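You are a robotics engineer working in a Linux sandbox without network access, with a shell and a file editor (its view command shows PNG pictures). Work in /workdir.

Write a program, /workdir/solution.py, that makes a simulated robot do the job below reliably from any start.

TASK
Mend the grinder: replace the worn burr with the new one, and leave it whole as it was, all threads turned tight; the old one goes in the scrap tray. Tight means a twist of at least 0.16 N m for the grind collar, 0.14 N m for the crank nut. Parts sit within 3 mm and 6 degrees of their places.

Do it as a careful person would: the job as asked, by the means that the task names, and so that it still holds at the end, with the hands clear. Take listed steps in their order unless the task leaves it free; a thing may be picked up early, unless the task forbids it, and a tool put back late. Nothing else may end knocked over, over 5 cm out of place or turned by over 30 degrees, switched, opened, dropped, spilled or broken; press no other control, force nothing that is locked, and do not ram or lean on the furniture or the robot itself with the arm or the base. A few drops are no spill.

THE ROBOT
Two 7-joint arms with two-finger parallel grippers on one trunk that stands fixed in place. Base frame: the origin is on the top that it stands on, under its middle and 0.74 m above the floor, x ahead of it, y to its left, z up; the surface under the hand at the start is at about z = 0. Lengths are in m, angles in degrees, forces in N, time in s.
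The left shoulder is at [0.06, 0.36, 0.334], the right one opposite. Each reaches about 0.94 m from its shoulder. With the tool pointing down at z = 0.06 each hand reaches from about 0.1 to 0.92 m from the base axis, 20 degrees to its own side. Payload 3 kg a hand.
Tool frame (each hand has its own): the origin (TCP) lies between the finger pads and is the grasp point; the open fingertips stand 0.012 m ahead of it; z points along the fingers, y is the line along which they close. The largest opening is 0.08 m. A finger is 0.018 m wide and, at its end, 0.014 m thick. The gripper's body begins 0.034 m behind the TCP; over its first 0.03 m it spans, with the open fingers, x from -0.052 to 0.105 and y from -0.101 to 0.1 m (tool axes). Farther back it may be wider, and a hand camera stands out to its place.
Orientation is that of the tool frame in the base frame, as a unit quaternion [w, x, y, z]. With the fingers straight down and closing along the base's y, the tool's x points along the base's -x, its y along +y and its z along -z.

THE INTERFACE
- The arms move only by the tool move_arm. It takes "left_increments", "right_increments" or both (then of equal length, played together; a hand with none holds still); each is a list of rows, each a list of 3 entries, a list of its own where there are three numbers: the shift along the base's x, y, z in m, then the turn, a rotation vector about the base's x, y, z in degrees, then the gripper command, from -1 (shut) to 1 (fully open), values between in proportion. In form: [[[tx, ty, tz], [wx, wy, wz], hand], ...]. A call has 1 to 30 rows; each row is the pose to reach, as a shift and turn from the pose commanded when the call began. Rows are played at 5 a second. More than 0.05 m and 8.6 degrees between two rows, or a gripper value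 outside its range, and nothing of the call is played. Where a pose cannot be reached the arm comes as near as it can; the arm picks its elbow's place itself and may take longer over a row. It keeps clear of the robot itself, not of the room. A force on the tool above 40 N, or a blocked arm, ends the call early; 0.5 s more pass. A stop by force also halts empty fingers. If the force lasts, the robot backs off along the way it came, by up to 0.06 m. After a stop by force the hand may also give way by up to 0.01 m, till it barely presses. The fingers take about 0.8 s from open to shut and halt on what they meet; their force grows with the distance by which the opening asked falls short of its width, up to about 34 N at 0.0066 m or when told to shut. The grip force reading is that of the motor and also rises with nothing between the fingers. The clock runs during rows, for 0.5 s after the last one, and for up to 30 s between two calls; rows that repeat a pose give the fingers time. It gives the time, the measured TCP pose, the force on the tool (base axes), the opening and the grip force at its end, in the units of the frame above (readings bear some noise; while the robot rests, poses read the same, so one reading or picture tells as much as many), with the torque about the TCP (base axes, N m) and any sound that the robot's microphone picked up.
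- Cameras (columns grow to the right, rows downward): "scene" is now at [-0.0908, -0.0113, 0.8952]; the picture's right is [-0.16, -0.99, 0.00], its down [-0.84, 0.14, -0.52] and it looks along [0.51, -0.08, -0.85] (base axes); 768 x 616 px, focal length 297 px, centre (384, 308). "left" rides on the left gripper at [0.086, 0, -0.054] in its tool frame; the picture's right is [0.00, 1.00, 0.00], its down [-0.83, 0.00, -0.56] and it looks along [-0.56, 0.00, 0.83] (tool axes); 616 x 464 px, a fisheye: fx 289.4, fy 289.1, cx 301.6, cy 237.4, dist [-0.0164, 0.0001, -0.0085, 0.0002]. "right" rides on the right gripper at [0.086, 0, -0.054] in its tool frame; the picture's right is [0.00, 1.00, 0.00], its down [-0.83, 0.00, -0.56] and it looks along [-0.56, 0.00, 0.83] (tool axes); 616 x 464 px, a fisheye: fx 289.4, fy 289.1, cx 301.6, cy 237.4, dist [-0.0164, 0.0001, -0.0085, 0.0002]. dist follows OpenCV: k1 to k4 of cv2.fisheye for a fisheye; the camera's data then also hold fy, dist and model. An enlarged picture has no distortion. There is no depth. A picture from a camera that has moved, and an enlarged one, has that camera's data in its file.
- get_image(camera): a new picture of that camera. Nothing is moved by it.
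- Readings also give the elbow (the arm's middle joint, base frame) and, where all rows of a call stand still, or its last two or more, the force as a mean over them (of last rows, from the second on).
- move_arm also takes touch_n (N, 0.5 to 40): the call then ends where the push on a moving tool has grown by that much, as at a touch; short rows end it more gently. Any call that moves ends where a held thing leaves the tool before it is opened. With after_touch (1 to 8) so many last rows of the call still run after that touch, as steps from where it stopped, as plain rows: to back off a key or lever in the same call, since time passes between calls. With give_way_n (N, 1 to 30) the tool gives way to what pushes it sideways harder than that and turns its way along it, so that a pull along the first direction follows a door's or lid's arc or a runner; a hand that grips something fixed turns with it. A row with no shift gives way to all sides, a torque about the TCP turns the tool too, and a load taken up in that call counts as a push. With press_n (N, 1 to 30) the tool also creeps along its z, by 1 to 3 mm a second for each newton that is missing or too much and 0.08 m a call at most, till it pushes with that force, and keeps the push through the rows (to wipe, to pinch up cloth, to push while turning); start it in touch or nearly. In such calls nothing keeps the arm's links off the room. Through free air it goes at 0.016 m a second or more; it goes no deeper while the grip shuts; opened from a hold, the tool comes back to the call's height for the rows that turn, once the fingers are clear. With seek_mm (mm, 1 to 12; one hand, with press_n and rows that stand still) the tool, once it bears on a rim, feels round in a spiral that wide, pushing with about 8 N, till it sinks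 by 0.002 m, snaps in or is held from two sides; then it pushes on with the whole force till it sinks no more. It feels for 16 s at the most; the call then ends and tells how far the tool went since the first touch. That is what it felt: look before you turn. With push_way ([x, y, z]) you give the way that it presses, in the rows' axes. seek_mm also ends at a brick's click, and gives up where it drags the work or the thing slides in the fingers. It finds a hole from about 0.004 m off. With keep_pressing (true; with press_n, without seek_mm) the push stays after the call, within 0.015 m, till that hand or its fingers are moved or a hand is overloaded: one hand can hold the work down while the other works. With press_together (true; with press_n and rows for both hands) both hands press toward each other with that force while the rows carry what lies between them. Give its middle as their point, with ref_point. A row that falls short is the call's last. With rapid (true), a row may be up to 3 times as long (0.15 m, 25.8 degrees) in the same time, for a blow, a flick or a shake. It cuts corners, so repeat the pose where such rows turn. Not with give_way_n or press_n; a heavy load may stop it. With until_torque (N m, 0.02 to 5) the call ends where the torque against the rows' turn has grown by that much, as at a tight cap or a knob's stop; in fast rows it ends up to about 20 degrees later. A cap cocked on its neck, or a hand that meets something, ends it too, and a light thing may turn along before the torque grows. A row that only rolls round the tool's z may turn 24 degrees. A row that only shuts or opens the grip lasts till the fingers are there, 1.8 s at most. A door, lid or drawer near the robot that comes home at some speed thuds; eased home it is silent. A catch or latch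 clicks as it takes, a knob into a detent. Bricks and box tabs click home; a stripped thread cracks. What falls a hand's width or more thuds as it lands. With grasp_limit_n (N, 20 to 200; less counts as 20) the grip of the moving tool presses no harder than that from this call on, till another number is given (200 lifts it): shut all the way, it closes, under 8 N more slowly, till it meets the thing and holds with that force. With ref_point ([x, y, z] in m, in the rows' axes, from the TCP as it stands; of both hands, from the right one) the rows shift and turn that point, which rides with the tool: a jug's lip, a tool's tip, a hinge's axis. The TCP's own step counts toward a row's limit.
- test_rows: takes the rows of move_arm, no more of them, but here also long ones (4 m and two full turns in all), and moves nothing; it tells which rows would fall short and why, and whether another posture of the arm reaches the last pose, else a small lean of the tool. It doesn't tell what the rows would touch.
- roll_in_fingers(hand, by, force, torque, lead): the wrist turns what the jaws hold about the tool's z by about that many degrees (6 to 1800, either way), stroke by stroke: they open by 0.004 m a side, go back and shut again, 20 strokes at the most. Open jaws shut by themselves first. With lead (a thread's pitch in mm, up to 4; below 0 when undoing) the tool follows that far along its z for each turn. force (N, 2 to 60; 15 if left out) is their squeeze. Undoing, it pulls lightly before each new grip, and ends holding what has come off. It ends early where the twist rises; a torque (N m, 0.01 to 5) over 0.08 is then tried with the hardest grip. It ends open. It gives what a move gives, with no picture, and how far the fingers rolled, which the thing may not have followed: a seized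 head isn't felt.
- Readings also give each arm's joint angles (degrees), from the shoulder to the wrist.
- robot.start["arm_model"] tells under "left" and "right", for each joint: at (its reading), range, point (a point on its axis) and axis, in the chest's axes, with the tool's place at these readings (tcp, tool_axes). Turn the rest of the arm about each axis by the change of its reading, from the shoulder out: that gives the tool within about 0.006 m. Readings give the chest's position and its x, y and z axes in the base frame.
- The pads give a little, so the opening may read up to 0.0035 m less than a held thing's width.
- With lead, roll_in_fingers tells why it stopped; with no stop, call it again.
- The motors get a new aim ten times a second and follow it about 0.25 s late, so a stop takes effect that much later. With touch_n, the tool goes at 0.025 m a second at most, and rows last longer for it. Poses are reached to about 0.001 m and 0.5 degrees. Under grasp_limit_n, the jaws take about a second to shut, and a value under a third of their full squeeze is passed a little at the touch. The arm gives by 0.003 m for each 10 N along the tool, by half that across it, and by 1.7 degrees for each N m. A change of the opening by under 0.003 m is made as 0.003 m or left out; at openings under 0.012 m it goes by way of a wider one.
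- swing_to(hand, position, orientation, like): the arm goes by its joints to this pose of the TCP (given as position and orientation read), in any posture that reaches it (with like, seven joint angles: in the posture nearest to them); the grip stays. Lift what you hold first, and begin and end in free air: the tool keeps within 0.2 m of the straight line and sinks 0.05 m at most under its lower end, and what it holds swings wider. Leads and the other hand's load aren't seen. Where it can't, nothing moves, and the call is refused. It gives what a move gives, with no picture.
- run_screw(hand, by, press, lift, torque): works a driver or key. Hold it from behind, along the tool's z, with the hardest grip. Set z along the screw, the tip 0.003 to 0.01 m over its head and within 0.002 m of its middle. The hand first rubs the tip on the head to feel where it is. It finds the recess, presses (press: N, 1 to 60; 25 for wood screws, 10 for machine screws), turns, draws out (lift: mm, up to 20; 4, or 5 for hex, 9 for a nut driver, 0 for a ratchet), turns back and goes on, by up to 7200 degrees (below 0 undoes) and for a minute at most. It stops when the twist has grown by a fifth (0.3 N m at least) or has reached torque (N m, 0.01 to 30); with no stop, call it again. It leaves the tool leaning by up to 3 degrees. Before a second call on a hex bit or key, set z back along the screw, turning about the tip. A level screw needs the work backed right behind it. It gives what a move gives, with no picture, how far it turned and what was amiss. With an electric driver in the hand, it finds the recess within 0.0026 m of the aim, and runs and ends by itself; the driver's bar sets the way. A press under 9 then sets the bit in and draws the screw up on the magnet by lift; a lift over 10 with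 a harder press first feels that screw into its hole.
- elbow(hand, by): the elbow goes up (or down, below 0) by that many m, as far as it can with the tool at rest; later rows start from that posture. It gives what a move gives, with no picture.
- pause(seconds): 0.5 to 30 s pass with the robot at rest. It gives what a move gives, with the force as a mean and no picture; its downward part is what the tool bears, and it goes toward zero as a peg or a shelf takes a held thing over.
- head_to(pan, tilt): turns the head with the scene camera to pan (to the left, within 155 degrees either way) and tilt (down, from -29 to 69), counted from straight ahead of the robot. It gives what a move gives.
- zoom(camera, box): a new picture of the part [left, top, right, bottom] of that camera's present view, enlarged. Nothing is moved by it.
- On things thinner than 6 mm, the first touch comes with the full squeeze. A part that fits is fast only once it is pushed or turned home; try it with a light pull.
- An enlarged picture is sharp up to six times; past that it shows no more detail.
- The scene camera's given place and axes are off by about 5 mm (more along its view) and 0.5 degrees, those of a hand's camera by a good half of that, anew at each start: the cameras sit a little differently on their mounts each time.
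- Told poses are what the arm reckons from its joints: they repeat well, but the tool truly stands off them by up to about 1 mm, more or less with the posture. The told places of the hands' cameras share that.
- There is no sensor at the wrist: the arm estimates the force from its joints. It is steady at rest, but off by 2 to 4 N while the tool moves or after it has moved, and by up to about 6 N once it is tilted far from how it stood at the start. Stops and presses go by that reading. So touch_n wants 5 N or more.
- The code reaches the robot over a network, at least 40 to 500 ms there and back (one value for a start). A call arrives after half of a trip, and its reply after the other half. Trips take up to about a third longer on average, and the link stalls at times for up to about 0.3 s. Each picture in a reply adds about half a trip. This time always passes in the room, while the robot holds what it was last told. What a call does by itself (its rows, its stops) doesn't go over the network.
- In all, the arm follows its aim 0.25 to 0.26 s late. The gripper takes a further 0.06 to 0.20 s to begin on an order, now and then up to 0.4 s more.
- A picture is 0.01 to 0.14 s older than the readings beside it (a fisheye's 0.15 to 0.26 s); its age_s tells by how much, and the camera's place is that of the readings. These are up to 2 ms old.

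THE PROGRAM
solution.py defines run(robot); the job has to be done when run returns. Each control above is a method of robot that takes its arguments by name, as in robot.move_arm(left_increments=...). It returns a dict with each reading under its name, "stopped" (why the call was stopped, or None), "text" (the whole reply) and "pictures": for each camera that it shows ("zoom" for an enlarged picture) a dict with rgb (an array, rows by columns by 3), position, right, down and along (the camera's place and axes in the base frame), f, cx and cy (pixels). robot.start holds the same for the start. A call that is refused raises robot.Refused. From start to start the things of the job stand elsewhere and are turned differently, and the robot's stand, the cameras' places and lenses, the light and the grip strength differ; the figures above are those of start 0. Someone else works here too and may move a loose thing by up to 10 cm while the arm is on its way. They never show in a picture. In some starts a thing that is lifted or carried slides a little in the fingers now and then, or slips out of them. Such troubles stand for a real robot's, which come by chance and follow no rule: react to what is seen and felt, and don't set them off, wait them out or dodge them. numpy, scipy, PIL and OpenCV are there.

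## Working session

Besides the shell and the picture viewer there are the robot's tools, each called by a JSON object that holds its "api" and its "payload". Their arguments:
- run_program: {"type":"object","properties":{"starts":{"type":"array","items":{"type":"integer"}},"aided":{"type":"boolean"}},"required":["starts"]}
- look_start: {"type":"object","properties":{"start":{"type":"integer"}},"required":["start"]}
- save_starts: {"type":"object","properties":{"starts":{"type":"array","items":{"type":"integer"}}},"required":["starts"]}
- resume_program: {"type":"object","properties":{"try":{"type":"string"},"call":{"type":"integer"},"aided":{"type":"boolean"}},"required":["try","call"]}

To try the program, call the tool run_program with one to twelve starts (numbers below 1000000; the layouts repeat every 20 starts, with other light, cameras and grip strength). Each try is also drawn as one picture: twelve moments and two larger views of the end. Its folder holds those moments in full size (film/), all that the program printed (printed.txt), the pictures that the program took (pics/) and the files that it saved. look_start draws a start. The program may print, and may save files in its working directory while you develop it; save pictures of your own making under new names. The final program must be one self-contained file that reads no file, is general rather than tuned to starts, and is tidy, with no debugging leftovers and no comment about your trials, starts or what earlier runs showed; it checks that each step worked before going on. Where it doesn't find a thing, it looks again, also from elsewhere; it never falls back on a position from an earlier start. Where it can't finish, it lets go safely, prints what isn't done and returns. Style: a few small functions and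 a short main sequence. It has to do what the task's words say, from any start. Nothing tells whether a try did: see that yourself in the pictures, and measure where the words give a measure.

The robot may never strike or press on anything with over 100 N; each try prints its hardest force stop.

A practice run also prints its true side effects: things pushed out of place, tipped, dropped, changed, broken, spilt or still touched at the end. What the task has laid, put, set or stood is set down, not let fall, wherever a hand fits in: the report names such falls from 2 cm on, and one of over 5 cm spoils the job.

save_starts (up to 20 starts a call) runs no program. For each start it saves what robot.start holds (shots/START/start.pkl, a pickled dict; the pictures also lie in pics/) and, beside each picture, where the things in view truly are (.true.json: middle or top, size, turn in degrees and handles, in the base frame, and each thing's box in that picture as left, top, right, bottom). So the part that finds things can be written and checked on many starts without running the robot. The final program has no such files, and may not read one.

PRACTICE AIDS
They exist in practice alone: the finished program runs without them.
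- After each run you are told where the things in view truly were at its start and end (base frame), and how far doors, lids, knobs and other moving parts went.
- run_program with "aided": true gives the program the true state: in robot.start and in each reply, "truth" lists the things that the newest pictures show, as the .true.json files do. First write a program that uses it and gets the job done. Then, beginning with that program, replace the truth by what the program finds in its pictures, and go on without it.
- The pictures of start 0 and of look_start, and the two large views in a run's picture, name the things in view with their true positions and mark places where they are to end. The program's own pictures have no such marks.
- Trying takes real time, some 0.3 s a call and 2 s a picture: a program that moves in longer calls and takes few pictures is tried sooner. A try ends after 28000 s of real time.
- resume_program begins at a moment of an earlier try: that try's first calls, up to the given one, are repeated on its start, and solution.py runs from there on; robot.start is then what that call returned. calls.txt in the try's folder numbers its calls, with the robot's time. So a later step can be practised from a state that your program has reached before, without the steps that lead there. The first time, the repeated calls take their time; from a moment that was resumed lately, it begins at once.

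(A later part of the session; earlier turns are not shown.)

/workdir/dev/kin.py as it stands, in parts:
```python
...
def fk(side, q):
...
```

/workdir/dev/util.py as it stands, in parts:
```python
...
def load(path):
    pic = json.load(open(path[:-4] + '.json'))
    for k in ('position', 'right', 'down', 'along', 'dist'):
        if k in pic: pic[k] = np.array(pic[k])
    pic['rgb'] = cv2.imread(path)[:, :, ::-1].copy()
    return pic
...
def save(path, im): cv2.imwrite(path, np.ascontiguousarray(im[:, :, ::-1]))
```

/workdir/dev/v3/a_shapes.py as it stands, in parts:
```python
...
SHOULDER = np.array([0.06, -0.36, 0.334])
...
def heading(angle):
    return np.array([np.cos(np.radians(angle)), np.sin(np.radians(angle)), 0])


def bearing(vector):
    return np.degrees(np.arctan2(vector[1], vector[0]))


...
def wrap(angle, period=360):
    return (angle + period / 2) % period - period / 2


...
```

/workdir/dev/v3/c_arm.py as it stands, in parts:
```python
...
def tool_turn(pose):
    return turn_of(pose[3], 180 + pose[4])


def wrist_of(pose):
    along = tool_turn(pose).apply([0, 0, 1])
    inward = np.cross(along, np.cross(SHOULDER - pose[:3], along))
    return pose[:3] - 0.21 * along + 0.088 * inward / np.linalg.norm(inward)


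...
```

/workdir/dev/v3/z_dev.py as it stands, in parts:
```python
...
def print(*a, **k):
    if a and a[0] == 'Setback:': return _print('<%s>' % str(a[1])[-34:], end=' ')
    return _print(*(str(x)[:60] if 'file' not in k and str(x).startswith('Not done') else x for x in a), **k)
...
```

{"api": "run_program", "payload": {"starts": [73,74,75,76,77,78,79,80], "aided": true}}

```text
start 73: the program ran to its end; ended at 1388 s after 3187 calls; force stops 0; side effects: none; picture: runs/026_start73/film.png
truly, at the start (base frame, m): new burr middle [0.301, -0.226, 0.052], turned 144.0 degrees; hopper cover middle [0.32, -0.1, 0.155], turned -90.0 degrees; grinder crank middle [0.32, -0.138, 0.188], turned -90.0 degrees; grind collar middle [0.32, -0.1, 0.101], turned -90.0 degrees; copper hopper middle [0.32, -0.1, 0.131], turned -90.0 degrees; crank nut middle [0.32, -0.1, 0.189], turned -90.0 degrees; worn burr middle [0.32, -0.1, 0.128], turned -90.0 degrees; mill scrap top [0.45, 0.061, 0.004], turned -102.0 degrees; leaflet middle [0.501, -0.397, 0.133], turned -96.0 degrees; scrap tray middle [0.45, 0.061, 0.018], turned -102.0 degrees
truly, at the end (base frame, m): new burr middle [0.301, -0.226, 0.052], turned 144.0 degrees; grinding ring middle [0.24, -0.503, 0.015], turned 104.0 degrees; hopper cover middle [0.215, 0.033, 0.01], turned 50.0 degrees; grinder crank middle [0.202, 0.196, 0.021], turned -168.0 degrees; grind collar middle [0.336, 0.229, 0.029], turned -5.0 degrees; copper hopper middle [0.597, -0.112, 0.021], turned -95.0 degrees; crank nut middle [0.239, 0.106, 0.008], turned -112.0 degrees; worn burr middle [0.32, -0.1, 0.128], turned -90.0 degrees; mill scrap top [0.45, 0.061, 0.004], turned -102.0 degrees; leaflet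 middle [0.501, -0.397, 0.133], turned -96.0 degrees
nk nut 1 [177, 180];  cover 1 [0]; hopper 1 [0]; <the hand cannot get there> <the hand cannot get there> <the hand cannot get there> <the hand cannot get there> <the hand cannot get there> <the hand cannot get there> <the hand cannot get there> <the hand cannot get there> collar 0 [90]; <the arm fell short> g ring 1 [0];

start 74: the program ran to its end; ended at 3389 s after 6970 calls; force stops 0; side effects: none; picture: runs/026_start74/film.png
truly, at the start (base frame, m): new burr middle [0.417, -0.034, 0.052], turned -172.0 degrees; hopper cover middle [0.32, -0.05, 0.155], turned -90.0 degrees; grinder crank middle [0.32, -0.088, 0.188], turned -90.0 degrees; grind collar middle [0.32, -0.05, 0.101], turned -90.0 degrees; copper hopper middle [0.32, -0.05, 0.131], turned -90.0 degrees; crank nut middle [0.32, -0.05, 0.189], turned -90.0 degrees; worn burr middle [0.32, -0.05, 0.128], turned -90.0 degrees; mill scrap top [0.446, 0.17, 0.004], turned -61.0 degrees; leaflet middle [0.503, -0.431, 0.133], turned -89.0 degrees; scrap tray middle [0.446, 0.17, 0.018], turned -61.0 degrees
truly, at the end (base frame, m): new burr middle [0.417, -0.034, 0.052], turned -172.0 degrees; grinding ring middle [0.32, -0.05, 0.091], turned -90.0 degrees; hopper cover middle [0.573, 0.032, 0.01], turned -84.0 degrees; grinder crank middle [0.572, -0.103, 0.021], turned -91.0 degrees; grind collar middle [0.261, 0.253, 0.029], turned 22.0 degrees; copper hopper middle [0.121, 0.081, 0.021], turned -131.0 degrees; crank nut middle [0.24, 0.155, 0.008], turned -96.0 degrees; worn burr middle [0.32, -0.05, 0.128], turned -91.0 degrees; mill scrap top [0.446, 0.17, 0.004], turned -61.0 degrees
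<ank nut is not between the fingers> nk nut 1 [0];  cover 1 [0]; <anded pose is now the measured one> hopper 1 [0]; <the hand cannot get there> <the hand cannot get there> <the hand cannot get there> <the hand cannot get there> <the hand cannot get there> <the hand cannot get there> <the hand cannot get there> <the hand cannot get there> collar 0 [90]; <there is no free way> <there is no free way> <there is no free way> <there is no free way> <there is no free way> <there is no free way> <there is no free way> <there is no free way> <the hand cannot get there> <the hand cannot get there> <the hand cannot get there> <the hand cannot get there> <the hand cannot get there> <the hand cannot get there> <the hand cannot get there> <the hand cannot get there> <the hand cannot get there> <the hand cannot get there> <the hand cannot get there> <the hand cannot get there> <the hand cannot get there> <the hand cannot get there> <the hand cannot get there> <the hand cannot get there> g ring 0 [0];

start 75: the program ran to its end; ended at 2196 s after 1691 calls; force stops 0; side effects: none; picture: runs/026_start75/film.png
truly, at the start (base frame, m): new burr middle [0.273, 0.008, 0.052], turned 136.0 degrees; hopper cover middle [0.27, -0.1, 0.155], turned -90.0 degrees; grinder crank middle [0.27, -0.138, 0.188], turned -90.0 degrees; grind collar middle [0.27, -0.1, 0.101], turned -90.0 degrees; copper hopper middle [0.27, -0.1, 0.131], turned -90.0 degrees; crank nut middle [0.27, -0.1, 0.189], turned -90.0 degrees; mill scrap top [0.161, 0.146, 0.004], turned -123.0 degrees; leaflet middle [0.453, -0.446, 0.133], turned -90.0 degrees
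truly, at the end (base frame, m): new burr middle [0.273, 0.008, 0.052], turned 136.0 degrees; grinding ring middle [0.5, 0.106, 0.015], turned 100.0 degrees; hopper cover middle [0.501, -0.015, 0.01], turned -137.0 degrees; grinder crank middle [0.408, -0.121, 0.021], turned -124.0 degrees; grind collar middle [0.524, -0.163, 0.017], turned -63.0 degrees; copper hopper middle [0.334, 0.057, 0.021], turned -81.0 degrees; crank nut middle [0.429, 0.056, 0.008], turned 107.0 degrees; worn burr middle [0.27, -0.1, 0.128], turned -92.0 degrees; mill scrap top [0.161, 0.146, 0.004], turned -123.0 degrees; scrap tray middle [0.161, 0.146, 0.018], turned -123.0 degrees
nk nut 1 [0];  cover 1 [180, 0]; hopper 1 [0]; collar 1 [180, 0]; <e grinding ring cannot be stood up> g ring 1 [180, 0];

start 76: the program ran to its end; ended at 1169 s after 1163 calls; force stops 1, the hardest at 40 N; side effects: none; picture: runs/026_start76/film.png
truly, at the start (base frame, m): new burr middle [0.339, -0.052, 0.052], turned -130.0 degrees; hopper cover middle [0.27, 0.0, 0.155], turned -90.0 degrees; grinder crank middle [0.27, -0.038, 0.188], turned -90.0 degrees; grind collar middle [0.27, 0.0, 0.101], turned -90.0 degrees; copper hopper middle [0.27, 0.0, 0.131], turned -90.0 degrees; crank nut middle [0.27, 0.0, 0.189], turned -90.0 degrees; worn burr middle [0.27, 0.0, 0.128], turned -90.0 degrees; mill scrap top [0.199, 0.232, 0.004], turned -111.0 degrees; leaflet middle [0.422, -0.331, 0.133], turned -87.0 degrees
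truly, at the end (base frame, m): 
nk nut 1 [180]; <anded pose is now the measured one>  cover 1 [0]; hopper 1 [0]; collar 1 [0]; <the arm fell short> Traceback (most recent call last):
  File "solution.py", line 1101, in run
    try: _run(Proxy(robot))
         ~~~~^^^^^^^^^^^^^^
  File "solution.py", line 1145, in _run
    tilts.append(TRUTH[name]['tilt'])
                 ~~~~~^^^^^^
KeyError: 'grinding ring'

start 77: the program ran to its end; ended at 1632 s after 2819 calls; force stops 0; side effects: mill ring is still touched; picture: runs/026_start77/film.png
truly, at the start (base frame, m): new burr middle [0.548, -0.069, 0.052], turned -104.0 degrees; hopper cover middle [0.42, -0.1, 0.155], turned -90.0 degrees; grinder crank middle [0.42, -0.138, 0.188], turned -90.0 degrees; grind collar middle [0.42, -0.1, 0.101], turned -90.0 degrees; copper hopper middle [0.42, -0.1, 0.131], turned -90.0 degrees; crank nut middle [0.42, -0.1, 0.189], turned -90.0 degrees; mill scrap top [0.513, 0.117, 0.004], turned -87.0 degrees; leaflet middle [0.569, -0.471, 0.133], turned -103.0 degrees; scrap tray middle [0.513, 0.117, 0.018], turned -87.0 degrees
truly, at the end (base frame, m): new burr middle [0.548, -0.069, 0.052], turned -104.0 degrees; grinding ring middle [0.354, 0.266, 0.389], turned -86.0 degrees; hopper cover middle [0.311, 0.154, 0.01], turned -42.0 degrees; grinder crank middle [0.211, -0.079, 0.021], turned -97.0 degrees; grind collar middle [0.191, 0.058, 0.017], turned -99.0 degrees; copper hopper middle [0.286, -0.332, 0.021], turned -55.0 degrees; crank nut middle [0.31, 0.057, 0.008], turned -110.0 degrees; worn burr middle [0.42, -0.1, 0.128], turned -90.0 degrees; mill scrap top [0.513, 0.117, 0.004], turned -87.0 degrees; scrap tray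 middle [0.513, 0.117, 0.018], turned -87.0 degrees
nk nut 1 [0];  cover 1 [166, 0]; hopper 1 [0]; collar 1 [0, 0]; <the hand cannot get there> <anded pose is now the measured one> <the hand cannot get there> <the hand cannot get there> <the hand cannot get there> <the hand cannot get there> <the hand cannot get there> <the hand cannot get there> <the hand cannot get there> <the arm fell short> <the arm fell short> <the arm fell short> <the arm fell short> <the arm fell short> <the arm fell short> <the arm fell short> g ring 0 [90];

start 78: the program ran to its end; ended at 1625 s after 1267 calls; force stops 0; side effects: none; picture: runs/026_start78/film.png
truly, at the start (base frame, m): new burr middle [0.286, -0.362, 0.052], turned 56.0 degrees; hopper cover middle [0.32, -0.05, 0.155], turned -90.0 degrees; grinder crank middle [0.32, -0.088, 0.188], turned -90.0 degrees; grind collar middle [0.32, -0.05, 0.101], turned -90.0 degrees; copper hopper middle [0.32, -0.05, 0.131], turned -90.0 degrees; crank nut middle [0.32, -0.05, 0.189], turned -90.0 degrees; mill scrap top [0.343, 0.283, 0.004], turned -119.0 degrees; leaflet middle [0.524, -0.351, 0.133], turned -72.0 degrees
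truly, at the end (base frame, m): new burr middle [0.286, -0.362, 0.052], turned 56.0 degrees; grinding ring middle [0.334, -0.526, 0.015], turned -26.0 degrees; hopper cover middle [0.239, 0.13, 0.01], turned -93.0 degrees; grinder crank middle [0.456, -0.072, 0.021], turned -123.0 degrees; grind collar middle [0.239, -0.502, 0.017], turned 160.0 degrees; copper hopper middle [0.572, 0.033, 0.021], turned -67.0 degrees; crank nut middle [0.477, 0.107, 0.008], turned -21.0 degrees; worn burr middle [0.32, -0.05, 0.128], turned -90.0 degrees; mill scrap top [0.343, 0.283, 0.004], turned -119.0 degrees; leaflet middle [0.524, -0.351, 0.133], turned -72.0 degrees
nk nut 1 [0];  cover 1 [0]; hopper 1 [0]; collar 1 [0]; <anded pose is now the measured one> g ring 1 [0];

start 79: the program ran to its end; ended at 1437 s after 1125 calls; force stops 0; side effects: none; picture: runs/026_start79/film.png
truly, at the start (base frame, m): new burr middle [0.122, -0.244, 0.052], turned -70.0 degrees; hopper cover middle [0.32, -0.1, 0.155], turned -90.0 degrees; grinder crank middle [0.32, -0.138, 0.188], turned -90.0 degrees; grind collar middle [0.32, -0.1, 0.101], turned -90.0 degrees; copper hopper middle [0.32, -0.1, 0.131], turned -90.0 degrees; crank nut middle [0.32, -0.1, 0.189], turned -90.0 degrees; mill scrap top [0.303, 0.104, 0.004], turned -68.0 degrees; leaflet middle [0.52, -0.461, 0.133], turned -69.0 degrees
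truly, at the end (base frame, m): new burr middle [0.122, -0.244, 0.052], turned -70.0 degrees; grinding ring middle [0.597, 0.008, 0.015], turned -73.0 degrees; hopper cover middle [0.502, -0.041, 0.01], turned -82.0 degrees; grinder crank middle [0.453, -0.143, 0.021], turned -130.0 degrees; grind collar middle [0.455, 0.129, 0.017], turned 178.0 degrees; copper hopper middle [0.573, -0.138, 0.021], turned -157.0 degrees; crank nut middle [0.525, 0.032, 0.008], turned 102.0 degrees; worn burr middle [0.32, -0.1, 0.128], turned -90.0 degrees; mill scrap top [0.303, 0.104, 0.004], turned -68.0 degrees; scrap tray middle [0.303, 0.104, 0.018], turned -68.0 degrees
nk nut 1 [0];  cover 1 [0]; hopper 1 [0]; collar 1 [0]; <there is no free way> <there is no free way> g ring 1 [0];

start 80: the program ran to its end; ended at 1220 s after 1091 calls; force stops 0; side effects: none; picture: runs/026_start80/film.png
truly, at the start (base frame, m): new burr middle [0.276, -0.24, 0.052], turned -50.0 degrees; hopper cover middle [0.37, -0.1, 0.155], turned -90.0 degrees; grinder crank middle [0.37, -0.138, 0.188], turned -90.0 degrees; grind collar middle [0.37, -0.1, 0.101], turned -90.0 degrees; copper hopper middle [0.37, -0.1, 0.131], turned -90.0 degrees; crank nut middle [0.37, -0.1, 0.189], turned -90.0 degrees; mill scrap top [0.287, 0.09, 0.004], turned -90.0 degrees; leaflet middle [0.593, -0.372, 0.133], turned -109.0 degrees
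truly, at the end (base frame, m): new burr middle [0.276, -0.24, 0.052], turned -50.0 degrees; grinding ring middle [0.618, 0.057, 0.015], turned -37.0 degrees; hopper cover middle [0.5, 0.156, 0.01], turned -144.0 degrees; grinder crank middle [0.633, -0.077, 0.021], turned -70.0 degrees; grind collar middle [0.335, -0.404, 0.017], turned -125.0 degrees; copper hopper middle [0.143, -0.187, 0.021], turned -124.0 degrees; crank nut middle [0.523, 0.057, 0.008], turned -52.0 degrees; worn burr middle [0.37, -0.1, 0.128], turned -90.0 degrees; mill scrap top [0.287, 0.09, 0.004], turned -90.0 degrees; scrap tray middle [0.287, 0.09, 0.018], turned -90.0 degrees; leaflet middle [0.593, -0.372, 0.133], turned -109.0 degrees
nk nut 1 [0, 0]; <et something over the hopper cover>  cover 1 [0]; hopper 1 [0]; collar 1 [0, 0]; g ring 1 [0];
```

```bash
cd /workdir; for s in 73 74 75 76 77 78 79 80; do echo "== $s"; grep -h "FLIP\|RESULT\|passed its\|blocked\|left the tool\|thud" runs/026_start$s/log.txt | cut -c1-150 | uniq -f2 | head -22; done
```

```text
== 73
 331.6 c299 RESULT crank nut True [177, 180]
 426.6 c409 FLIP failed the hand cannot get there
 499.2 c473 RESULT hopper cover True [0]
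 582.6 c614 FLIP failed the hand cannot get there
 663.0 c683 RESULT hopper True [0]
 839.9 c791      move {} stopped in row 3 (right hand): the arm was blocked (forearm on something ou ['the right forearm leant on something, up to 47 
 839.9 c791 !! grasp grind collar stopped in row 3 (right hand): the arm was blocked (forearm on something outside); the commanded pose is now the mea
 839.9 c791 FLIP failed stopped in row 3 (right hand): the arm was blocked (forearm on something outside); the commanded pose is now the measured one
1095.9 c2835 RESULT grind collar False [90]
1222.2 c2953 FLIP failed the hand cannot get there
1387.9 c3187 RESULT grinding ring True [0]
== 74
 265.8 c181      move {} stopped in row 2 (right hand): the held thing left the tool; the commanded  [] [0.2363 0.1526 0.0665] [ 1.8 -1.3  1.7] Tz -0.
 265.8 c181 FLIP failed stopped in row 2 (right hand): the held thing left the tool; the commanded pose is now the measured one
 416.0 c311 RESULT crank nut True [0]
 486.6 c359 FLIP failed the hand cannot get there
 533.6 c396 RESULT hopper cover True [0]
 612.2 c470 FLIP failed the hand cannot get there
 691.0 c520      move {} stopped in row 2 (right hand): the held thing left the tool; the commanded  [] [ 0.2369 -0.4995  0.0809] [-0.6 -1.4 -0.2] Tz 
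 751.9 c570 RESULT hopper True [0]
 957.5 c661 FLIP failed the arm fell short
1949.7 c3209 RESULT grind collar False [90]
2089.8 c3610 FLIP failed the hand cannot get there
3317.3 c6970 RESULT grinding ring False [0]
== 75
 284.7 c184 FLIP failed the hand cannot get there
 375.6 c249 RESULT crank nut True [0]
 702.2 c499 RESULT hopper cover True [180, 0]
 800.1 c575 FLIP failed the hand cannot get there
 897.7 c650 RESULT hopper True [0]
1316.4 c937 RESULT grind collar True [180, 0]
2194.2 c1691 RESULT grinding ring True [180, 0]
== 76
 209.2 c167      move {} stopped in row 1 (right hand): the held thing left the tool; the commanded  [] [0.4019 0.1795 0.0663] [-1.3  0.  -0.2] Tz 0.3
 209.2 c167 !! park  stopped in row 1 (right hand): the held thing left the tool; the commanded pose is now the measured one [0.4019 0.1795 0.0663] [1
 209.2 c167 FLIP failed stopped in row 1 (right hand): the held thing left the tool; the commanded pose is now the measured one
 356.5 c323 RESULT crank nut True [180]
 443.7 c400 FLIP failed the hand cannot get there
 496.6 c449      move {} stopped in row 2 (right hand): the held thing left the tool; the commanded  [] [0.5248 0.0814 0.0703] [ 1.1 -0.5 -3.1] Tz -0.
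 542.0 c500 RESULT hopper cover True [0]
 694.5 c673 FLIP failed the hopper is not to be found on the table
 836.9 c904 RESULT hopper True [0]
 984.3 c970      move {} stopped in row 1 (right hand): the arm was blocked (forearm on something ou ['the right forearm leant on something, up to 42 
 984.3 c970 !! park  stopped in row 1 (right hand): the arm was blocked (forearm on something outside); the commanded pose is now the measured one [0.
 984.3 c970 FLIP failed stopped in row 1 (right hand): the arm was blocked (forearm on something outside); the commanded pose is now the measured one
1033.8 c1023 RESULT grind collar True [0]
1122.1 c1108      move {} stopped in row 12 (right hand): the force on the tool passed its limit at 4 ['the right forearm leant on something, up to 17
1122.1 c1108 !! park  stopped in row 12 (right hand): the force on the tool passed its limit at 40 N (the readings are from after the stop); the comma
1122.1 c1108 FLIP failed stopped in row 12 (right hand): the force on the tool passed its limit at 40 N (the readings are from after the stop); the co
== 77
 255.7 c195      move {} stopped in row 8 (right hand): the held thing left the tool; the commanded  [] [0.2732 0.0941 0.0665] [ 2.1  2.7 -0.5] Tz -0.
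 255.7 c195 !! park  stopped in row 8 (right hand): the held thing left the tool; the commanded pose is now the measured one [0.2732 0.0941 0.0665] [6
 255.7 c195 FLIP failed stopped in row 8 (right hand): the held thing left the tool; the commanded pose is now the measured one
 318.9 c252 RESULT crank nut True [0]
 600.6 c558 RESULT hopper cover True [166, 0]
 686.0 c667 FLIP failed the hand cannot get there
 763.3 c733 RESULT hopper True [0]
1031.4 c932 RESULT grind collar True [0, 0]
1122.8 c1038 FLIP failed the hand cannot get there
1250.7 c1305      move {} stopped in row 2 (right hand): the held thing left the tool; the commanded  [] [0.3579 0.2651 0.1247] [-0.5 -0.1 -0.8] Tz -0
1250.7 c1305 !! free_hand  stopped in row 2 (right hand): the held thing left the tool; the commanded pose is now the measured one [0.3579 0.2651 0.12
1631.5 c2819 RESULT grinding ring False [90]
== 78
 291.3 c187 FLIP failed the hand cannot get there
 426.1 c339 RESULT crank nut True [0]
 550.4 c440 FLIP failed the hand cannot get there
 687.5 c594 RESULT hopper cover True [0]
 742.6 c632      move {} stopped in row 2 (right hand): the held thing left the tool; the commanded  [] [0.5705 0.0337 0.0804] [ 2.  -0.6 -0.7] Tz 0.1
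 742.6 c632 FLIP failed stopped in row 2 (right hand): the held thing left the tool; the commanded pose is now the measured one
 801.4 c682 RESULT hopper True [0]
 992.5 c763 FLIP failed the hand cannot get there
1248.0 c963 RESULT grind collar True [0]
1373.6 c1062 FLIP failed the hand cannot get there
1499.1 c1171      move {} stopped in row 21 (right hand): the held thing left the tool; the commanded [] [ 0.3607 -0.5577  0.074 ] [ 0.7 -1.2 -0.4] Tz
1499.1 c1171 !! park  stopped in row 21 (right hand): the held thing left the tool; the commanded pose is now the measured one [ 0.3607 -0.5577  0.074
1623.7 c1267 RESULT grinding ring True [0]
== 79
 257.1 c180 FLIP failed the hand cannot get there
 337.8 c245 RESULT crank nut True [0]
 438.8 c329 FLIP failed the hand cannot get there
 521.9 c394 RESULT hopper cover True [0]
 643.3 c505 FLIP failed the hand cannot get there
 729.6 c575 RESULT hopper True [0]
 932.8 c666 FLIP failed the hand cannot get there
1109.8 c819 RESULT grind collar True [0]
1237.0 c931      move {'touch_n': 10} stopped in row 1 (right hand): the arm was blocked (forearm on something ou ['the right forearm leant on somethi
1237.0 c931 !! grasp grinding ring stopped in row 1 (right hand): the arm was blocked (forearm on something outside); the commanded pose is now the me
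1237.0 c931 FLIP failed stopped in row 1 (right hand): the arm was blocked (forearm on something outside); the commanded pose is now the measured one
1436.2 c1125 RESULT grinding ring True [0]
== 80
 356.4 c307 RESULT crank nut True [0, 0]
 438.2 c372      move {'touch_n': 10} stopped in row 2 (right hand): the arm was blocked; the commanded pose is n ['the right forearm leant on somethi
 438.2 c372 !! grasp hopper cover stopped in row 2 (right hand): the arm was blocked; the commanded pose is now the measured one [ 0.4277 -0.3114  0.0
 438.2 c372 FLIP failed stopped in row 2 (right hand): the arm was blocked; the commanded pose is now the measured one
 541.2 c511 RESULT hopper cover True [0]
 607.6 c586 FLIP failed the hand cannot get there
 689.2 c657 RESULT hopper True [0]
 979.5 c856 RESULT grind collar True [0, 0]
1085.5 c955 FLIP failed the hand cannot get there
1219.8 c1091 RESULT grinding ring True [0]
```

```bash
cd /workdir && for s in 73 76 79 80; do echo "== $s"; grep -v "pic \|     test " runs/026_start$s/log.txt | grep -B6 "forearm leant" | cut -c1-330 | grep -v "recognise"; done; grep -l "leant" runs/02[2-5]*/log.txt
```

```text
== 73
 815.7 c767 >> locate grind collar
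 815.7 c768    choose 0.078 0.012 -> [0.3721, 0.2156, 0.1376, -20.0, 45.0] [0.0s] 
 822.8 c777    find grind collar Spot([334.1 212.3  28.7] ypr[135.  90.  84.] 0.77) 0.02 15 -> Spot([334.5 212.2  28.7] ypr[135.  90.  85.] 0.86) [0.6s] TRUE [[0.336, 0.229, 0.029], -5.0, 90, [-0.01, 0.069]]
 822.8 c777 >> grasp grind collar
 822.8 c781    choose 0.078 0.012 -> [0.3349, 0.2261, 0.031, 250.0, 55.0] [0.1s] 
 839.9 c791      move {} stopped in row 3 (right hand): the arm was blocked (forearm on something ou ['the right forearm leant on something, up to 47 N'] [0.3376 0.2267 0.1883] [ 1.4 -1.4 -0.2] Tz 0.2 gap 0.0779
== 76
 965.7 c954    find grind collar Spot([549.8 153.7   0. ] ypr[0. 0. 0.] 0.71) 0.02 15 -> Spot([549.6 153.9   0. ] ypr[0. 0. 0.] 0.69) [0.1s] TRUE [[0.27, 0.0, 0.101], -90.0, 0, [0.084, 0.118]]
 965.7 c954 >> grasp grind collar
 965.7 c955    choose 0.078 0.012 -> [0.5468, 0.1555, 0.0193, 150.0, 55.0] [0.1s] 
 973.0 c961      move {'touch_n': 10}  [] [0.5464 0.1555 0.0193] [ 0.8 -0.4  1. ] Tz 0.18 gap 0.0775
 975.8 c963 >> park 
 975.8 c964    choose 0.078 0.025 -> [0.501, 0.227, 0.0321, 93.0875, -35.0] [0.9s] 
 984.3 c970      move {} stopped in row 1 (right hand): the arm was blocked (forearm on something ou ['the right forearm leant on something, up to 42 N'] [0.5049 0.2283 0.06  ] [ 1.5 -0.6 -1.3] Tz -0.01 gap 0.0574
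 984.3 c970 !! park  stopped in row 1 (right hand): the arm was blocked (forearm on something outside); the commanded pose is now the measured one [0.5049 0.2283 0.06  ] [ 92.8299 -35.4156]
 984.3 c970 FLIP failed stopped in row 1 (right hand): the arm was blocked (forearm on something outside); the commanded pose is now the measured one
 984.3 c970 >> free_hand 
 987.8 c972      move {}  ['the right forearm leant on something, up to 6 N'] [0.5041 0.2278 0.1097] [ 0.3 -0.5 -3.6] Tz -0.02 gap 0.0574
--
1106.3 c1095    find grinding ring Spot([478.  201.9   0. ] ypr[0. 0. 0.] 0.99) 0.02 15 -> Spot([477.7 201.9   0. ] ypr[0. 0. 0.] 0.99) [0.1s] 
1106.3 c1095 >> grasp grinding ring
1106.3 c1096    choose 0.062 0.012 -> [0.4748, 0.2035, 0.0173, 150.0, 55.0] [0.1s] 
1114.0 c1102      move {'touch_n': 10} stopped in row 2 (right hand): the force on the tool changed by as much as  [] [0.4746 0.2031 0.0189] [ 0.5  0.7 -0.4] Tz 0.13 gap 0.0624
1116.8 c1104 >> park 
1116.8 c1105    choose 0.062 0.025 -> [0.4295, 0.2757, 0.0244, 119.8302, -35.0] [1.3s] 
1122.1 c1108      move {} stopped in row 12 (right hand): the force on the tool passed its limit at 4 ['the right forearm leant on something, up to 17 N'] [0.4377 0.2638 0.076 ] [ 1.4  0.3 -2.7] Tz -0.09 gap 0.0408
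== 79
1216.9 c912    find grinding ring Spot([582.   94.5  21. ] ypr[ 53.1  90.  102. ] 0.93) 0.02 15 -> Spot([581.8  94.5  21. ] ypr[ 53.1  90.  101.5] 0.84) [0.6s] TRUE [[0.579, 0.109, 0.021], -168.0, 90, [-0.006, 0.049]]
1216.9 c913    choose 0.062 0.012 -> [0.5481, 0.1349, 0.122, 140.0, 45.0] [0.0s] 
1223.0 c921    find grinding ring Spot([581.9  94.7  21. ] ypr[ 53.1  90.  102. ] 0.90) 0.02 15 -> Spot([581.8  94.6  21. ] ypr[ 53.1  90.  101.5] 0.86) [0.6s] TRUE [[0.579, 0.109, 0.021], -168.0, 90, [-0.006, 0.049]]
1223.0 c921 >> grasp grinding ring
1223.0 c924    choose 0.062 0.012 -> [0.5786, 0.1061, 0.0233, 266.5, 55.0] [0.3s] 
1237.0 c931      move {'touch_n': 10} stopped in row 1 (right hand): the arm was blocked (forearm on something ou ['the right forearm leant on something, up to 27 N'] [0.5819 0.1068 0.0626] [ 2.  -1.9 -0.5] Tz 0.36 gap 0.062
1237.0 c931 !! grasp grinding ring stopped in row 1 (right hand): the arm was blocked (forearm on something outside); the commanded pose is now the measured one [0.5819 0.1068 0.0626] [266.2488  55.2624]
1237.0 c931 FLIP failed stopped in row 1 (right hand): the arm was blocked (forearm on something outside); the commanded pose is now the measured one
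1237.0 c931 >> free_hand 
1240.9 c933      move {}  ['the right forearm leant on something, up to 6 N'] [0.5821 0.1067 0.0624] [ 1.7 -1.2  0.4] Tz 0.34 gap 0.08
== 80
 413.2 c345 >> locate hopper cover
 413.2 c346    choose 0.077 0.012 -> [0.4295, -0.3081, 0.063, 90.0, 25.0] [0.1s] 
 420.6 c356    find hopper cover Spot([ 429.4 -308.3    0. ] ypr[0. 0. 0.] 0.83) 0.02 15 -> Spot([ 429.3 -308.5    0. ] ypr[0. 0. 0.] 0.75) [0.1s] TRUE [[0.428, -0.307, 0.01], -172.0, 0, [0.0, 0.019]]
 420.6 c356 >> grasp hopper cover
 420.6 c360    choose 0.077 0.012 -> [0.4264, -0.3101, 0.0166, 210.0, 55.0] [0.2s] 
 438.2 c372      move {'touch_n': 10} stopped in row 2 (right hand): the arm was blocked; the commanded pose is n ['the right forearm leant on something, up to 36 N'] [ 0.4277 -0.3114  0.0332] [1.5 1.9 3.5] Tz -0.02 gap 0.0769
runs/023_start44/log.txt
```

```bash
cd /workdir/dev && cat kin.py; cat t17.py | head -30; python - <<'E'
import pickle
s=pickle.load(open('/workdir/shots/0/start.pkl','rb'))
import json; print(json.dumps(s['arm_model']['right'])[:1500])
E
```

```text
import numpy as np, pickle
from scipy.spatial.transform import Rotation as Rot
from scipy.optimize import least_squares
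S = pickle.load(open('/workdir/shots/1/start.pkl', 'rb'))
CH = np.array(S['chest position'])
def down(yaw=0.0, pitch=0.0):
    return Rot.from_euler('z', yaw, degrees=True) * Rot.from_euler('y', 180 + pitch, degrees=True)
def rod(a, t):
    K = np.array([[0,-a[2],a[1]],[a[2],0,-a[0]],[-a[1],a[0],0]])
    return np.eye(3) + np.sin(t)*K + (1-np.cos(t))*K@K
def fk(side, q):
    m = S['arm_model'][side]
    R = np.eye(3); t = np.zeros(3); pts = []; axs = []
    for i in range(7):
        a = np.array(m['axis'][i]); a = a/np.linalg.norm(a); p = np.array(m['point'][i])
        pts.append(R@p + t + CH); axs.append(R@a)
        Ri = rod(a, np.radians(q[i] - m['at'][i]))
        t = R@(p - Ri@p) + t; R = R@Ri
    return R@np.array(m['tcp']) + t + CH, R@np.array(m['tool_axes']).T, np.array(pts), np.array(axs)
def ik(side, p, Rg, q0, center=0.3, it=150):
    rng = np.array(S['arm_model'][side]['range']); mid = rng.mean(1); half = (rng[:,1]-rng[:,0])/2
    q = np.array(q0, float); Rg = Rg.as_matrix()
    for k in range(it):
        t, R, pts, axs = fk(side, q)
        e = np.r_[p - t, Rot.from_matrix(Rg@R.T).as_rotvec()*0.3]
        J = np.vstack([np.cross(axs, t - pts).T, axs.T*0.3])
        Ji = J.T@np.linalg.inv(J@J.T + 1e-4*np.eye(6))
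        u = (q - mid)/half
        dq = Ji@e + (np.eye(7) - Ji@J)@(-center*u**5 - 0.02*np.radians(q)*np.array([0,0,1,0,0,0,0]))*(k < it-10)
        dq = np.clip(dq, -0.2, 0.2)
        q = np.clip(q + np.degrees(dq), rng[:,0], rng[:,1])
    return q, np.linalg.norm(e), np.min(np.minimum(q - rng[:,0], rng[:,1] - q)), pts
if __name__ == '__main__':
    np.set_printoptions(precision=2, suppress=True, linewidth=200)
    for c in ([0.27,0.05],[0.42,-0.1],[0.27,-0.1]):
      for side, yaws in (('left', range(-90, -300, -30)), ('right', range(60, 290, 30))):
        q = S['arm_model'][side]['at']
        q,_,_,_ = ik(side, np.array(c+[0.2]), down(yaws[0], 0), q)
        for y in yaws:
            q, e, mg, pts = ik(side, np.array(c+[0.106]), down(y, 45), q)
            print(c, side, y, q.round(0), 'err %.3f margin %.0f' % (e, mg), 'elbow', pts[3], 'wrist', pts[5])
import numpy as np, glob
from kin import *
np.set_printoptions(precision=2,suppress=True,linewidth=200)
for f in sorted(glob.glob('/workdir/runs/02[234]_*/elbow.npy')):
    e=np.load(f); q=e[:,3:]
    i=np.abs(q[:,2]).argmax()
    print(f[14:25],'max|q3| %.0f share>90 %.2f'%(abs(q[i,2]),(abs(q[:,2])>90).mean()),'q1 %.0f..%.0f'%(q[:,0].min(),q[:,0].max()),'q4min %.0f'%q[:,3].min(),'q5 %.0f..%.0f'%(q[:,4].min(),q[:,4].max()),'elbow z %.2f'%e[:,2].min(), end=' | ' if int(f[23:25])%2==0 else '\n')
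e=np.load('/workdir/runs/023_start44/elbow.npy'); q=e[:,3:]
j=np.argmax(abs(q[:,2])>90); last=None
for i in range(j-25,len(q)):
    if last is None or abs(q[i,2]-last)>14:
        t,R,pts,ax=fk('right',q[i]); yaw=np.degrees(np.arctan2(-R[0,1],R[1,1])); tilt=np.degrees(np.arctan2(R[2,0],-R[2,2]))
        print(i,t,round(yaw),round(tilt),q[i].round(0),e[i,:3]); last=q[i,2]
{"at": [-9.97, -24.23, -1.19, 134.57, -0.53, 69.68, -10.91], "range": [[-164.0, 164.0], [-99.0, 99.0], [-164.0, 164.0], [6.0, 174.0], [-164.0, 164.0], [-33.0, 179.0], [-209.0, 119.0]], "point": [[0.06, -0.36, 0.0], [0.06, -0.36, 0.0], [-0.0677, -0.3375, 0.2882], [0.0061, -0.3523, 0.3221], [0.3877, -0.4263, 0.2659], [0.3877, -0.4263, 0.2659], [0.4741, -0.4429, 0.1588]], "axis": [[0.0, 0.0, 1.0], [0.1732, 0.9849, 0.0], [-0.4041, 0.0711, 0.9119], [0.1918, 0.9814, 0.0085], [0.9208, -0.1769, -0.3477], [0.1886, 0.982, -0.0001], [-0.0004, -0.0001, -1.0]], "slides": [false, false, false, false, false, false, false], "tcp": [0.474, -0.443, 0.0588], "tool_axes": [[-1.0, -0.0006, 0.0004], [-0.0006, 1.0, -0.0001], [-0.0004, -0.0001, -1.0]]}
```

```bash
cd /workdir/dev && cat > t29.py <<'E'
from lib import *
import kin
rows=[]
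for f in sorted(glob.glob('/workdir/runs/02[3-9]_*/elbow.npy')):
    e=np.load(f); last=None
    for q in e[:,3:]:
        if last is not None and abs(q-last).max()<6: continue
        last=q; t,R,pts,ax=kin.fk('right',q)
        yaw=np.degrees(np.arctan2(-R[0,1],R[1,1])); tilt=np.degrees(np.arctan2(R[2,0],-R[2,2]))
        rows.append(np.r_[t,yaw,tilt,q,pts[3],pts[5],int(f[14:17]),int(f[23:25])])
np.save('t29.npy',np.array(rows)); print(len(rows))
E
python t29.py && cat > t30.py <<'E'
from lib import *
D=np.load('t29.npy'); pose,q,E,W=D[:,:5],D[:,5:12],D[:,12:15],D[:,15:18]
print('upper',np.linalg.norm(E-SHOULDER,axis=1).mean(),'fore',np.linalg.norm(E-W,axis=1).mean())
def elbow_of(w):
    d=np.linalg.norm(w-SHOULDER); u=(w-SHOULDER)/d; a=min((0.327**2-0.393**2+d*d)/(2*d),0.327)
    v=np.array([0,0,1])-u*u[2]; return SHOULDER+a*u+np.sqrt(max(0.327**2-a*a,0))*v/np.linalg.norm(v)
def model(p):
    z=tool_turn(p).apply([0,0,1]); P=p[:3]-0.21*z; w=P
    for i in range(3):
        b=elbow_of(w)-P; i_=b-z*(b@z); w=P+0.088*i_/np.linalg.norm(i_)
    f=w-elbow_of(w)
    return w,elbow_of(w),np.degrees(np.arccos(f@z/np.linalg.norm(f)))
M=[model(p) for p in pose]; Wm=np.array([m[0] for m in M]); Em=np.array([m[1] for m in M]); bend=np.array([m[2] for m in M])
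Wo=np.array([wrist_of(p) for p in pose])
lean=np.array([np.degrees(np.arcsin(-tool_turn(p).apply([0,0,1])@heading(bearing(SHOULDER-p[:3])))) for p in pose])
print('lean toward shoulder: n, old W err p50/95/max | new W err | elbow err | elbow dz min | q6 min/med')
for a in range(-70,60,10):
    k=(lean>=a)&(lean<a+10)&(pose[:,2]<0.25)
    if k.sum(): print(a,k.sum(),*(np.round(np.percentile(np.linalg.norm(x[k]-y[k],axis=1),[50,95,100])*1000) for x,y in((Wo,W),(Wm,W),(Em,E))),np.round(np.percentile((E-Em)[k,2]*1000,[0,5])),np.round(np.percentile(q[k,5],[0,50])))
err=np.linalg.norm(Em-E,axis=1)
print('elbow err by |q3|',[(a,int(((abs(q[:,2])>=a)&(abs(q[:,2])<a+20)).sum()),np.round(np.median(err[(abs(q[:,2])>=a)&(abs(q[:,2])<a+20)]),3)) for a in range(0,160,20)])
E
python t30.py
```

```text
8468
upper 0.32661839396134634 fore 0.39274608845919784
lean toward shoulder: n, old W err p50/95/max | new W err | elbow err | elbow dz min | q6 min/med
-70 6 [31. 40. 42.] [18. 25. 26.] [53. 71. 74.] [-9. -8.] [84. 97.]
-60 64 [23. 77. 80.] [15. 68. 80.] [ 60. 361. 419.] [-259. -190.] [63. 77.]
-50 1168 [12. 40. 82.] [ 8. 34. 84.] [ 35. 152. 434.] [-272.  -40.] [47. 83.]
-40 1227 [28. 48. 79.] [10. 31. 64.] [ 32. 136. 333.] [-179.  -39.] [45. 85.]
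-30 778 [37. 48. 67.] [12. 25. 47.] [ 30. 113. 235.] [-79. -25.] [35. 85.]
-20 224 [34. 53. 81.] [12. 35. 72.] [ 35. 127. 396.] [-256.  -59.] [21. 74.]
-10 1649 [ 23.  65. 101.] [ 13.  47. 100.] [ 31. 168. 440.] [-252.  -47.] [ 3. 46.]
0 1776 [ 28.  73. 106.] [ 18.  60. 150.] [ 35. 216. 399.] [-232.  -75.] [ 1. 41.]
10 161 [52. 82. 98.] [ 20.  59. 150.] [ 52. 247. 348.] [-172.  -91.] [-1. 49.]
20 121 [ 57.  89. 175.] [ 23.  85. 172.] [ 84. 180. 289.] [-134.  -61.] [-31.  35.]
30 147 [ 69. 106. 175.] [ 31. 165. 176.] [ 75. 132. 419.] [-270.  -39.] [-33.   6.]
40 30 [105. 168. 173.] [ 36. 172. 176.] [ 85. 487. 541.] [-364. -335.] [ 1. 27.]
50 16 [130. 171. 172.] [ 22. 176. 176.] [ 71. 432. 457.] [-316. -287.] [ 9. 37.]
elbow err by |q3| [(0, 3080, np.float64(0.019)), (20, 3363, np.float64(0.041)), (40, 1211, np.float64(0.095)), (60, 288, np.float64(0.175)), (80, 112, np.float64(0.253)), (100, 179, np.float64(0.191)), (120, 178, np.float64(0.111)), (140, 55, np.float64(0.121))]
```

```bash
cd /workdir/dev && cat > t31.py <<'E'
from lib import *
D=np.load('t29.npy'); pose,q,E,W=D[:,:5],D[:,5:12],D[:,12:15],D[:,15:18]
u=W-SHOULDER; d=np.linalg.norm(u,axis=1); u/=d[:,None]
v=np.array([0,0,1])-u*u[:,2:]; v/=np.linalg.norm(v,axis=1)[:,None]; l=np.cross(v,u)
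sw=np.degrees(np.arctan2(((E-SHOULDER)*l).sum(1),((E-SHOULDER)*v).sum(1)))
b=np.array([bearing(p[:3]-SHOULDER) for p in pose]); roll=wrap(pose[:,3]-b-45)+45
side=pose[:,4]*np.sin(np.radians(roll)); out=pose[:,4]*np.cos(np.radians(roll))
low=pose[:,2]<0.26
for name,k in ('nominal',low&(D[:,18]>=24)&(D[:,18]<=25)),('all',low):
    print(name,k.sum(),np.percentile(sw[k],[0,1,5,25,50,75,95,99,100]).round())
    for a in range(-60,60,15):
        kk=k&(side>=a)&(side<a+15)
        if kk.sum()>3: print('  side',a,kk.sum(),np.percentile(sw[kk],[1,10,50,90,99]).round())
    for a in np.arange(0.2,0.75,0.1):
        kk=k&(d>=a)&(d<a+0.1)
        if kk.sum()>3: print('  stretch %.1f'%a,kk.sum(),np.percentile(sw[kk],[1,10,50,90,99]).round())
    for a in range(-135,225,45):
        kk=k&(roll>=a)&(roll<a+45)
        if kk.sum()>3: print('  roll',a,kk.sum(),np.percentile(sw[kk],[1,10,50,90,99]).round())
E
python t31.py
```

```text
nominal 4182 [-161.  -32.  -22.   -9.   -4.    1.   16.   35.  165.]
  side -60 10 [-30. -15. -10.  -5.   5.]
  side -45 181 [-29. -16.  -8.   2.  11.]
  side -30 458 [-34. -20.  -6.  -2.  15.]
  side -15 799 [-29. -11.   0.  17.  56.]
  side 0 835 [-53. -19.   1.  16.  38.]
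  side 15 670 [-32. -18.  -5.   1.  24.]
  side 30 1131 [-29. -15.  -5.   0.  22.]
  side 45 98 [-31. -22.  -6.  -3.   4.]
  stretch 0.2 349 [-5. -2.  4. 23. 37.]
  stretch 0.3 1393 [-21.  -5.   0.  15.  46.]
  stretch 0.4 1236 [-31. -11.  -5.  -0.   5.]
  stretch 0.5 728 [-34. -26. -10.  -5.  24.]
  stretch 0.6 458 [-30. -22. -13.  -6.   4.]
  stretch 0.7 18 [-138.  -26.  -11.   25.  142.]
  roll -135 5 [-10.  -7.   0.   0.   0.]
  roll -90 601 [-20. -12.   4.  29.  56.]
  roll -45 720 [-34. -17.  -7.   1.  18.]
  roll 0 1155 [-32. -19.  -5.   3.  24.]
  roll 45 743 [-31. -18.  -6.   3.  20.]
  roll 90 497 [-19. -13.  -5.   2.  26.]
  roll 135 461 [-53.  -2.   1.   7.  16.]
all 7512 [-161.  -47.  -28.  -10.   -3.    3.   28.   60.  165.]
  side -60 58 [-40. -30.  -3.  26.  79.]
  side -45 449 [-57. -30.  -9.  11.  78.]
  side -30 849 [-65. -26.  -7.   7.  39.]
  side -15 1518 [-39. -14.   0.  22.  73.]
  side 0 1551 [-53. -17.   1.  18.  50.]
  side 15 1118 [-39. -21.  -5.   8.  39.]
  side 30 1722 [-32. -16.  -4.   8.  47.]
  side 45 240 [-41. -23.  -4.  14.  56.]
  stretch 0.2 663 [-51.  -6.   4.  26.  52.]
  stretch 0.3 2315 [-41.  -7.   1.  20.  73.]
  stretch 0.4 2080 [-50. -17.  -5.   4.  49.]
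  stretch 0.5 1452 [-36. -27. -10.   6.  46.]
  stretch 0.6 972 [-54. -28. -11.  11.  46.]
  stretch 0.7 30 [-125.  -35.  -11.   25.  126.]
  roll -135 55 [-40. -23.  -3.  34.  51.]
  roll -90 975 [-28. -11.   5.  29.  63.]
  roll -45 1230 [-36. -19.  -6.   8.  40.]
  roll 0 2326 [-37. -21.  -4.  15.  73.]
  roll 45 1302 [-41. -23.  -4.  10.  42.]
  roll 90 846 [-52. -20.  -4.  14.  41.]
  roll 135 759 [-53. -13.   1.   6.  19.]
  roll 180 19 [-95. -95. -80. -18.  18.]
```

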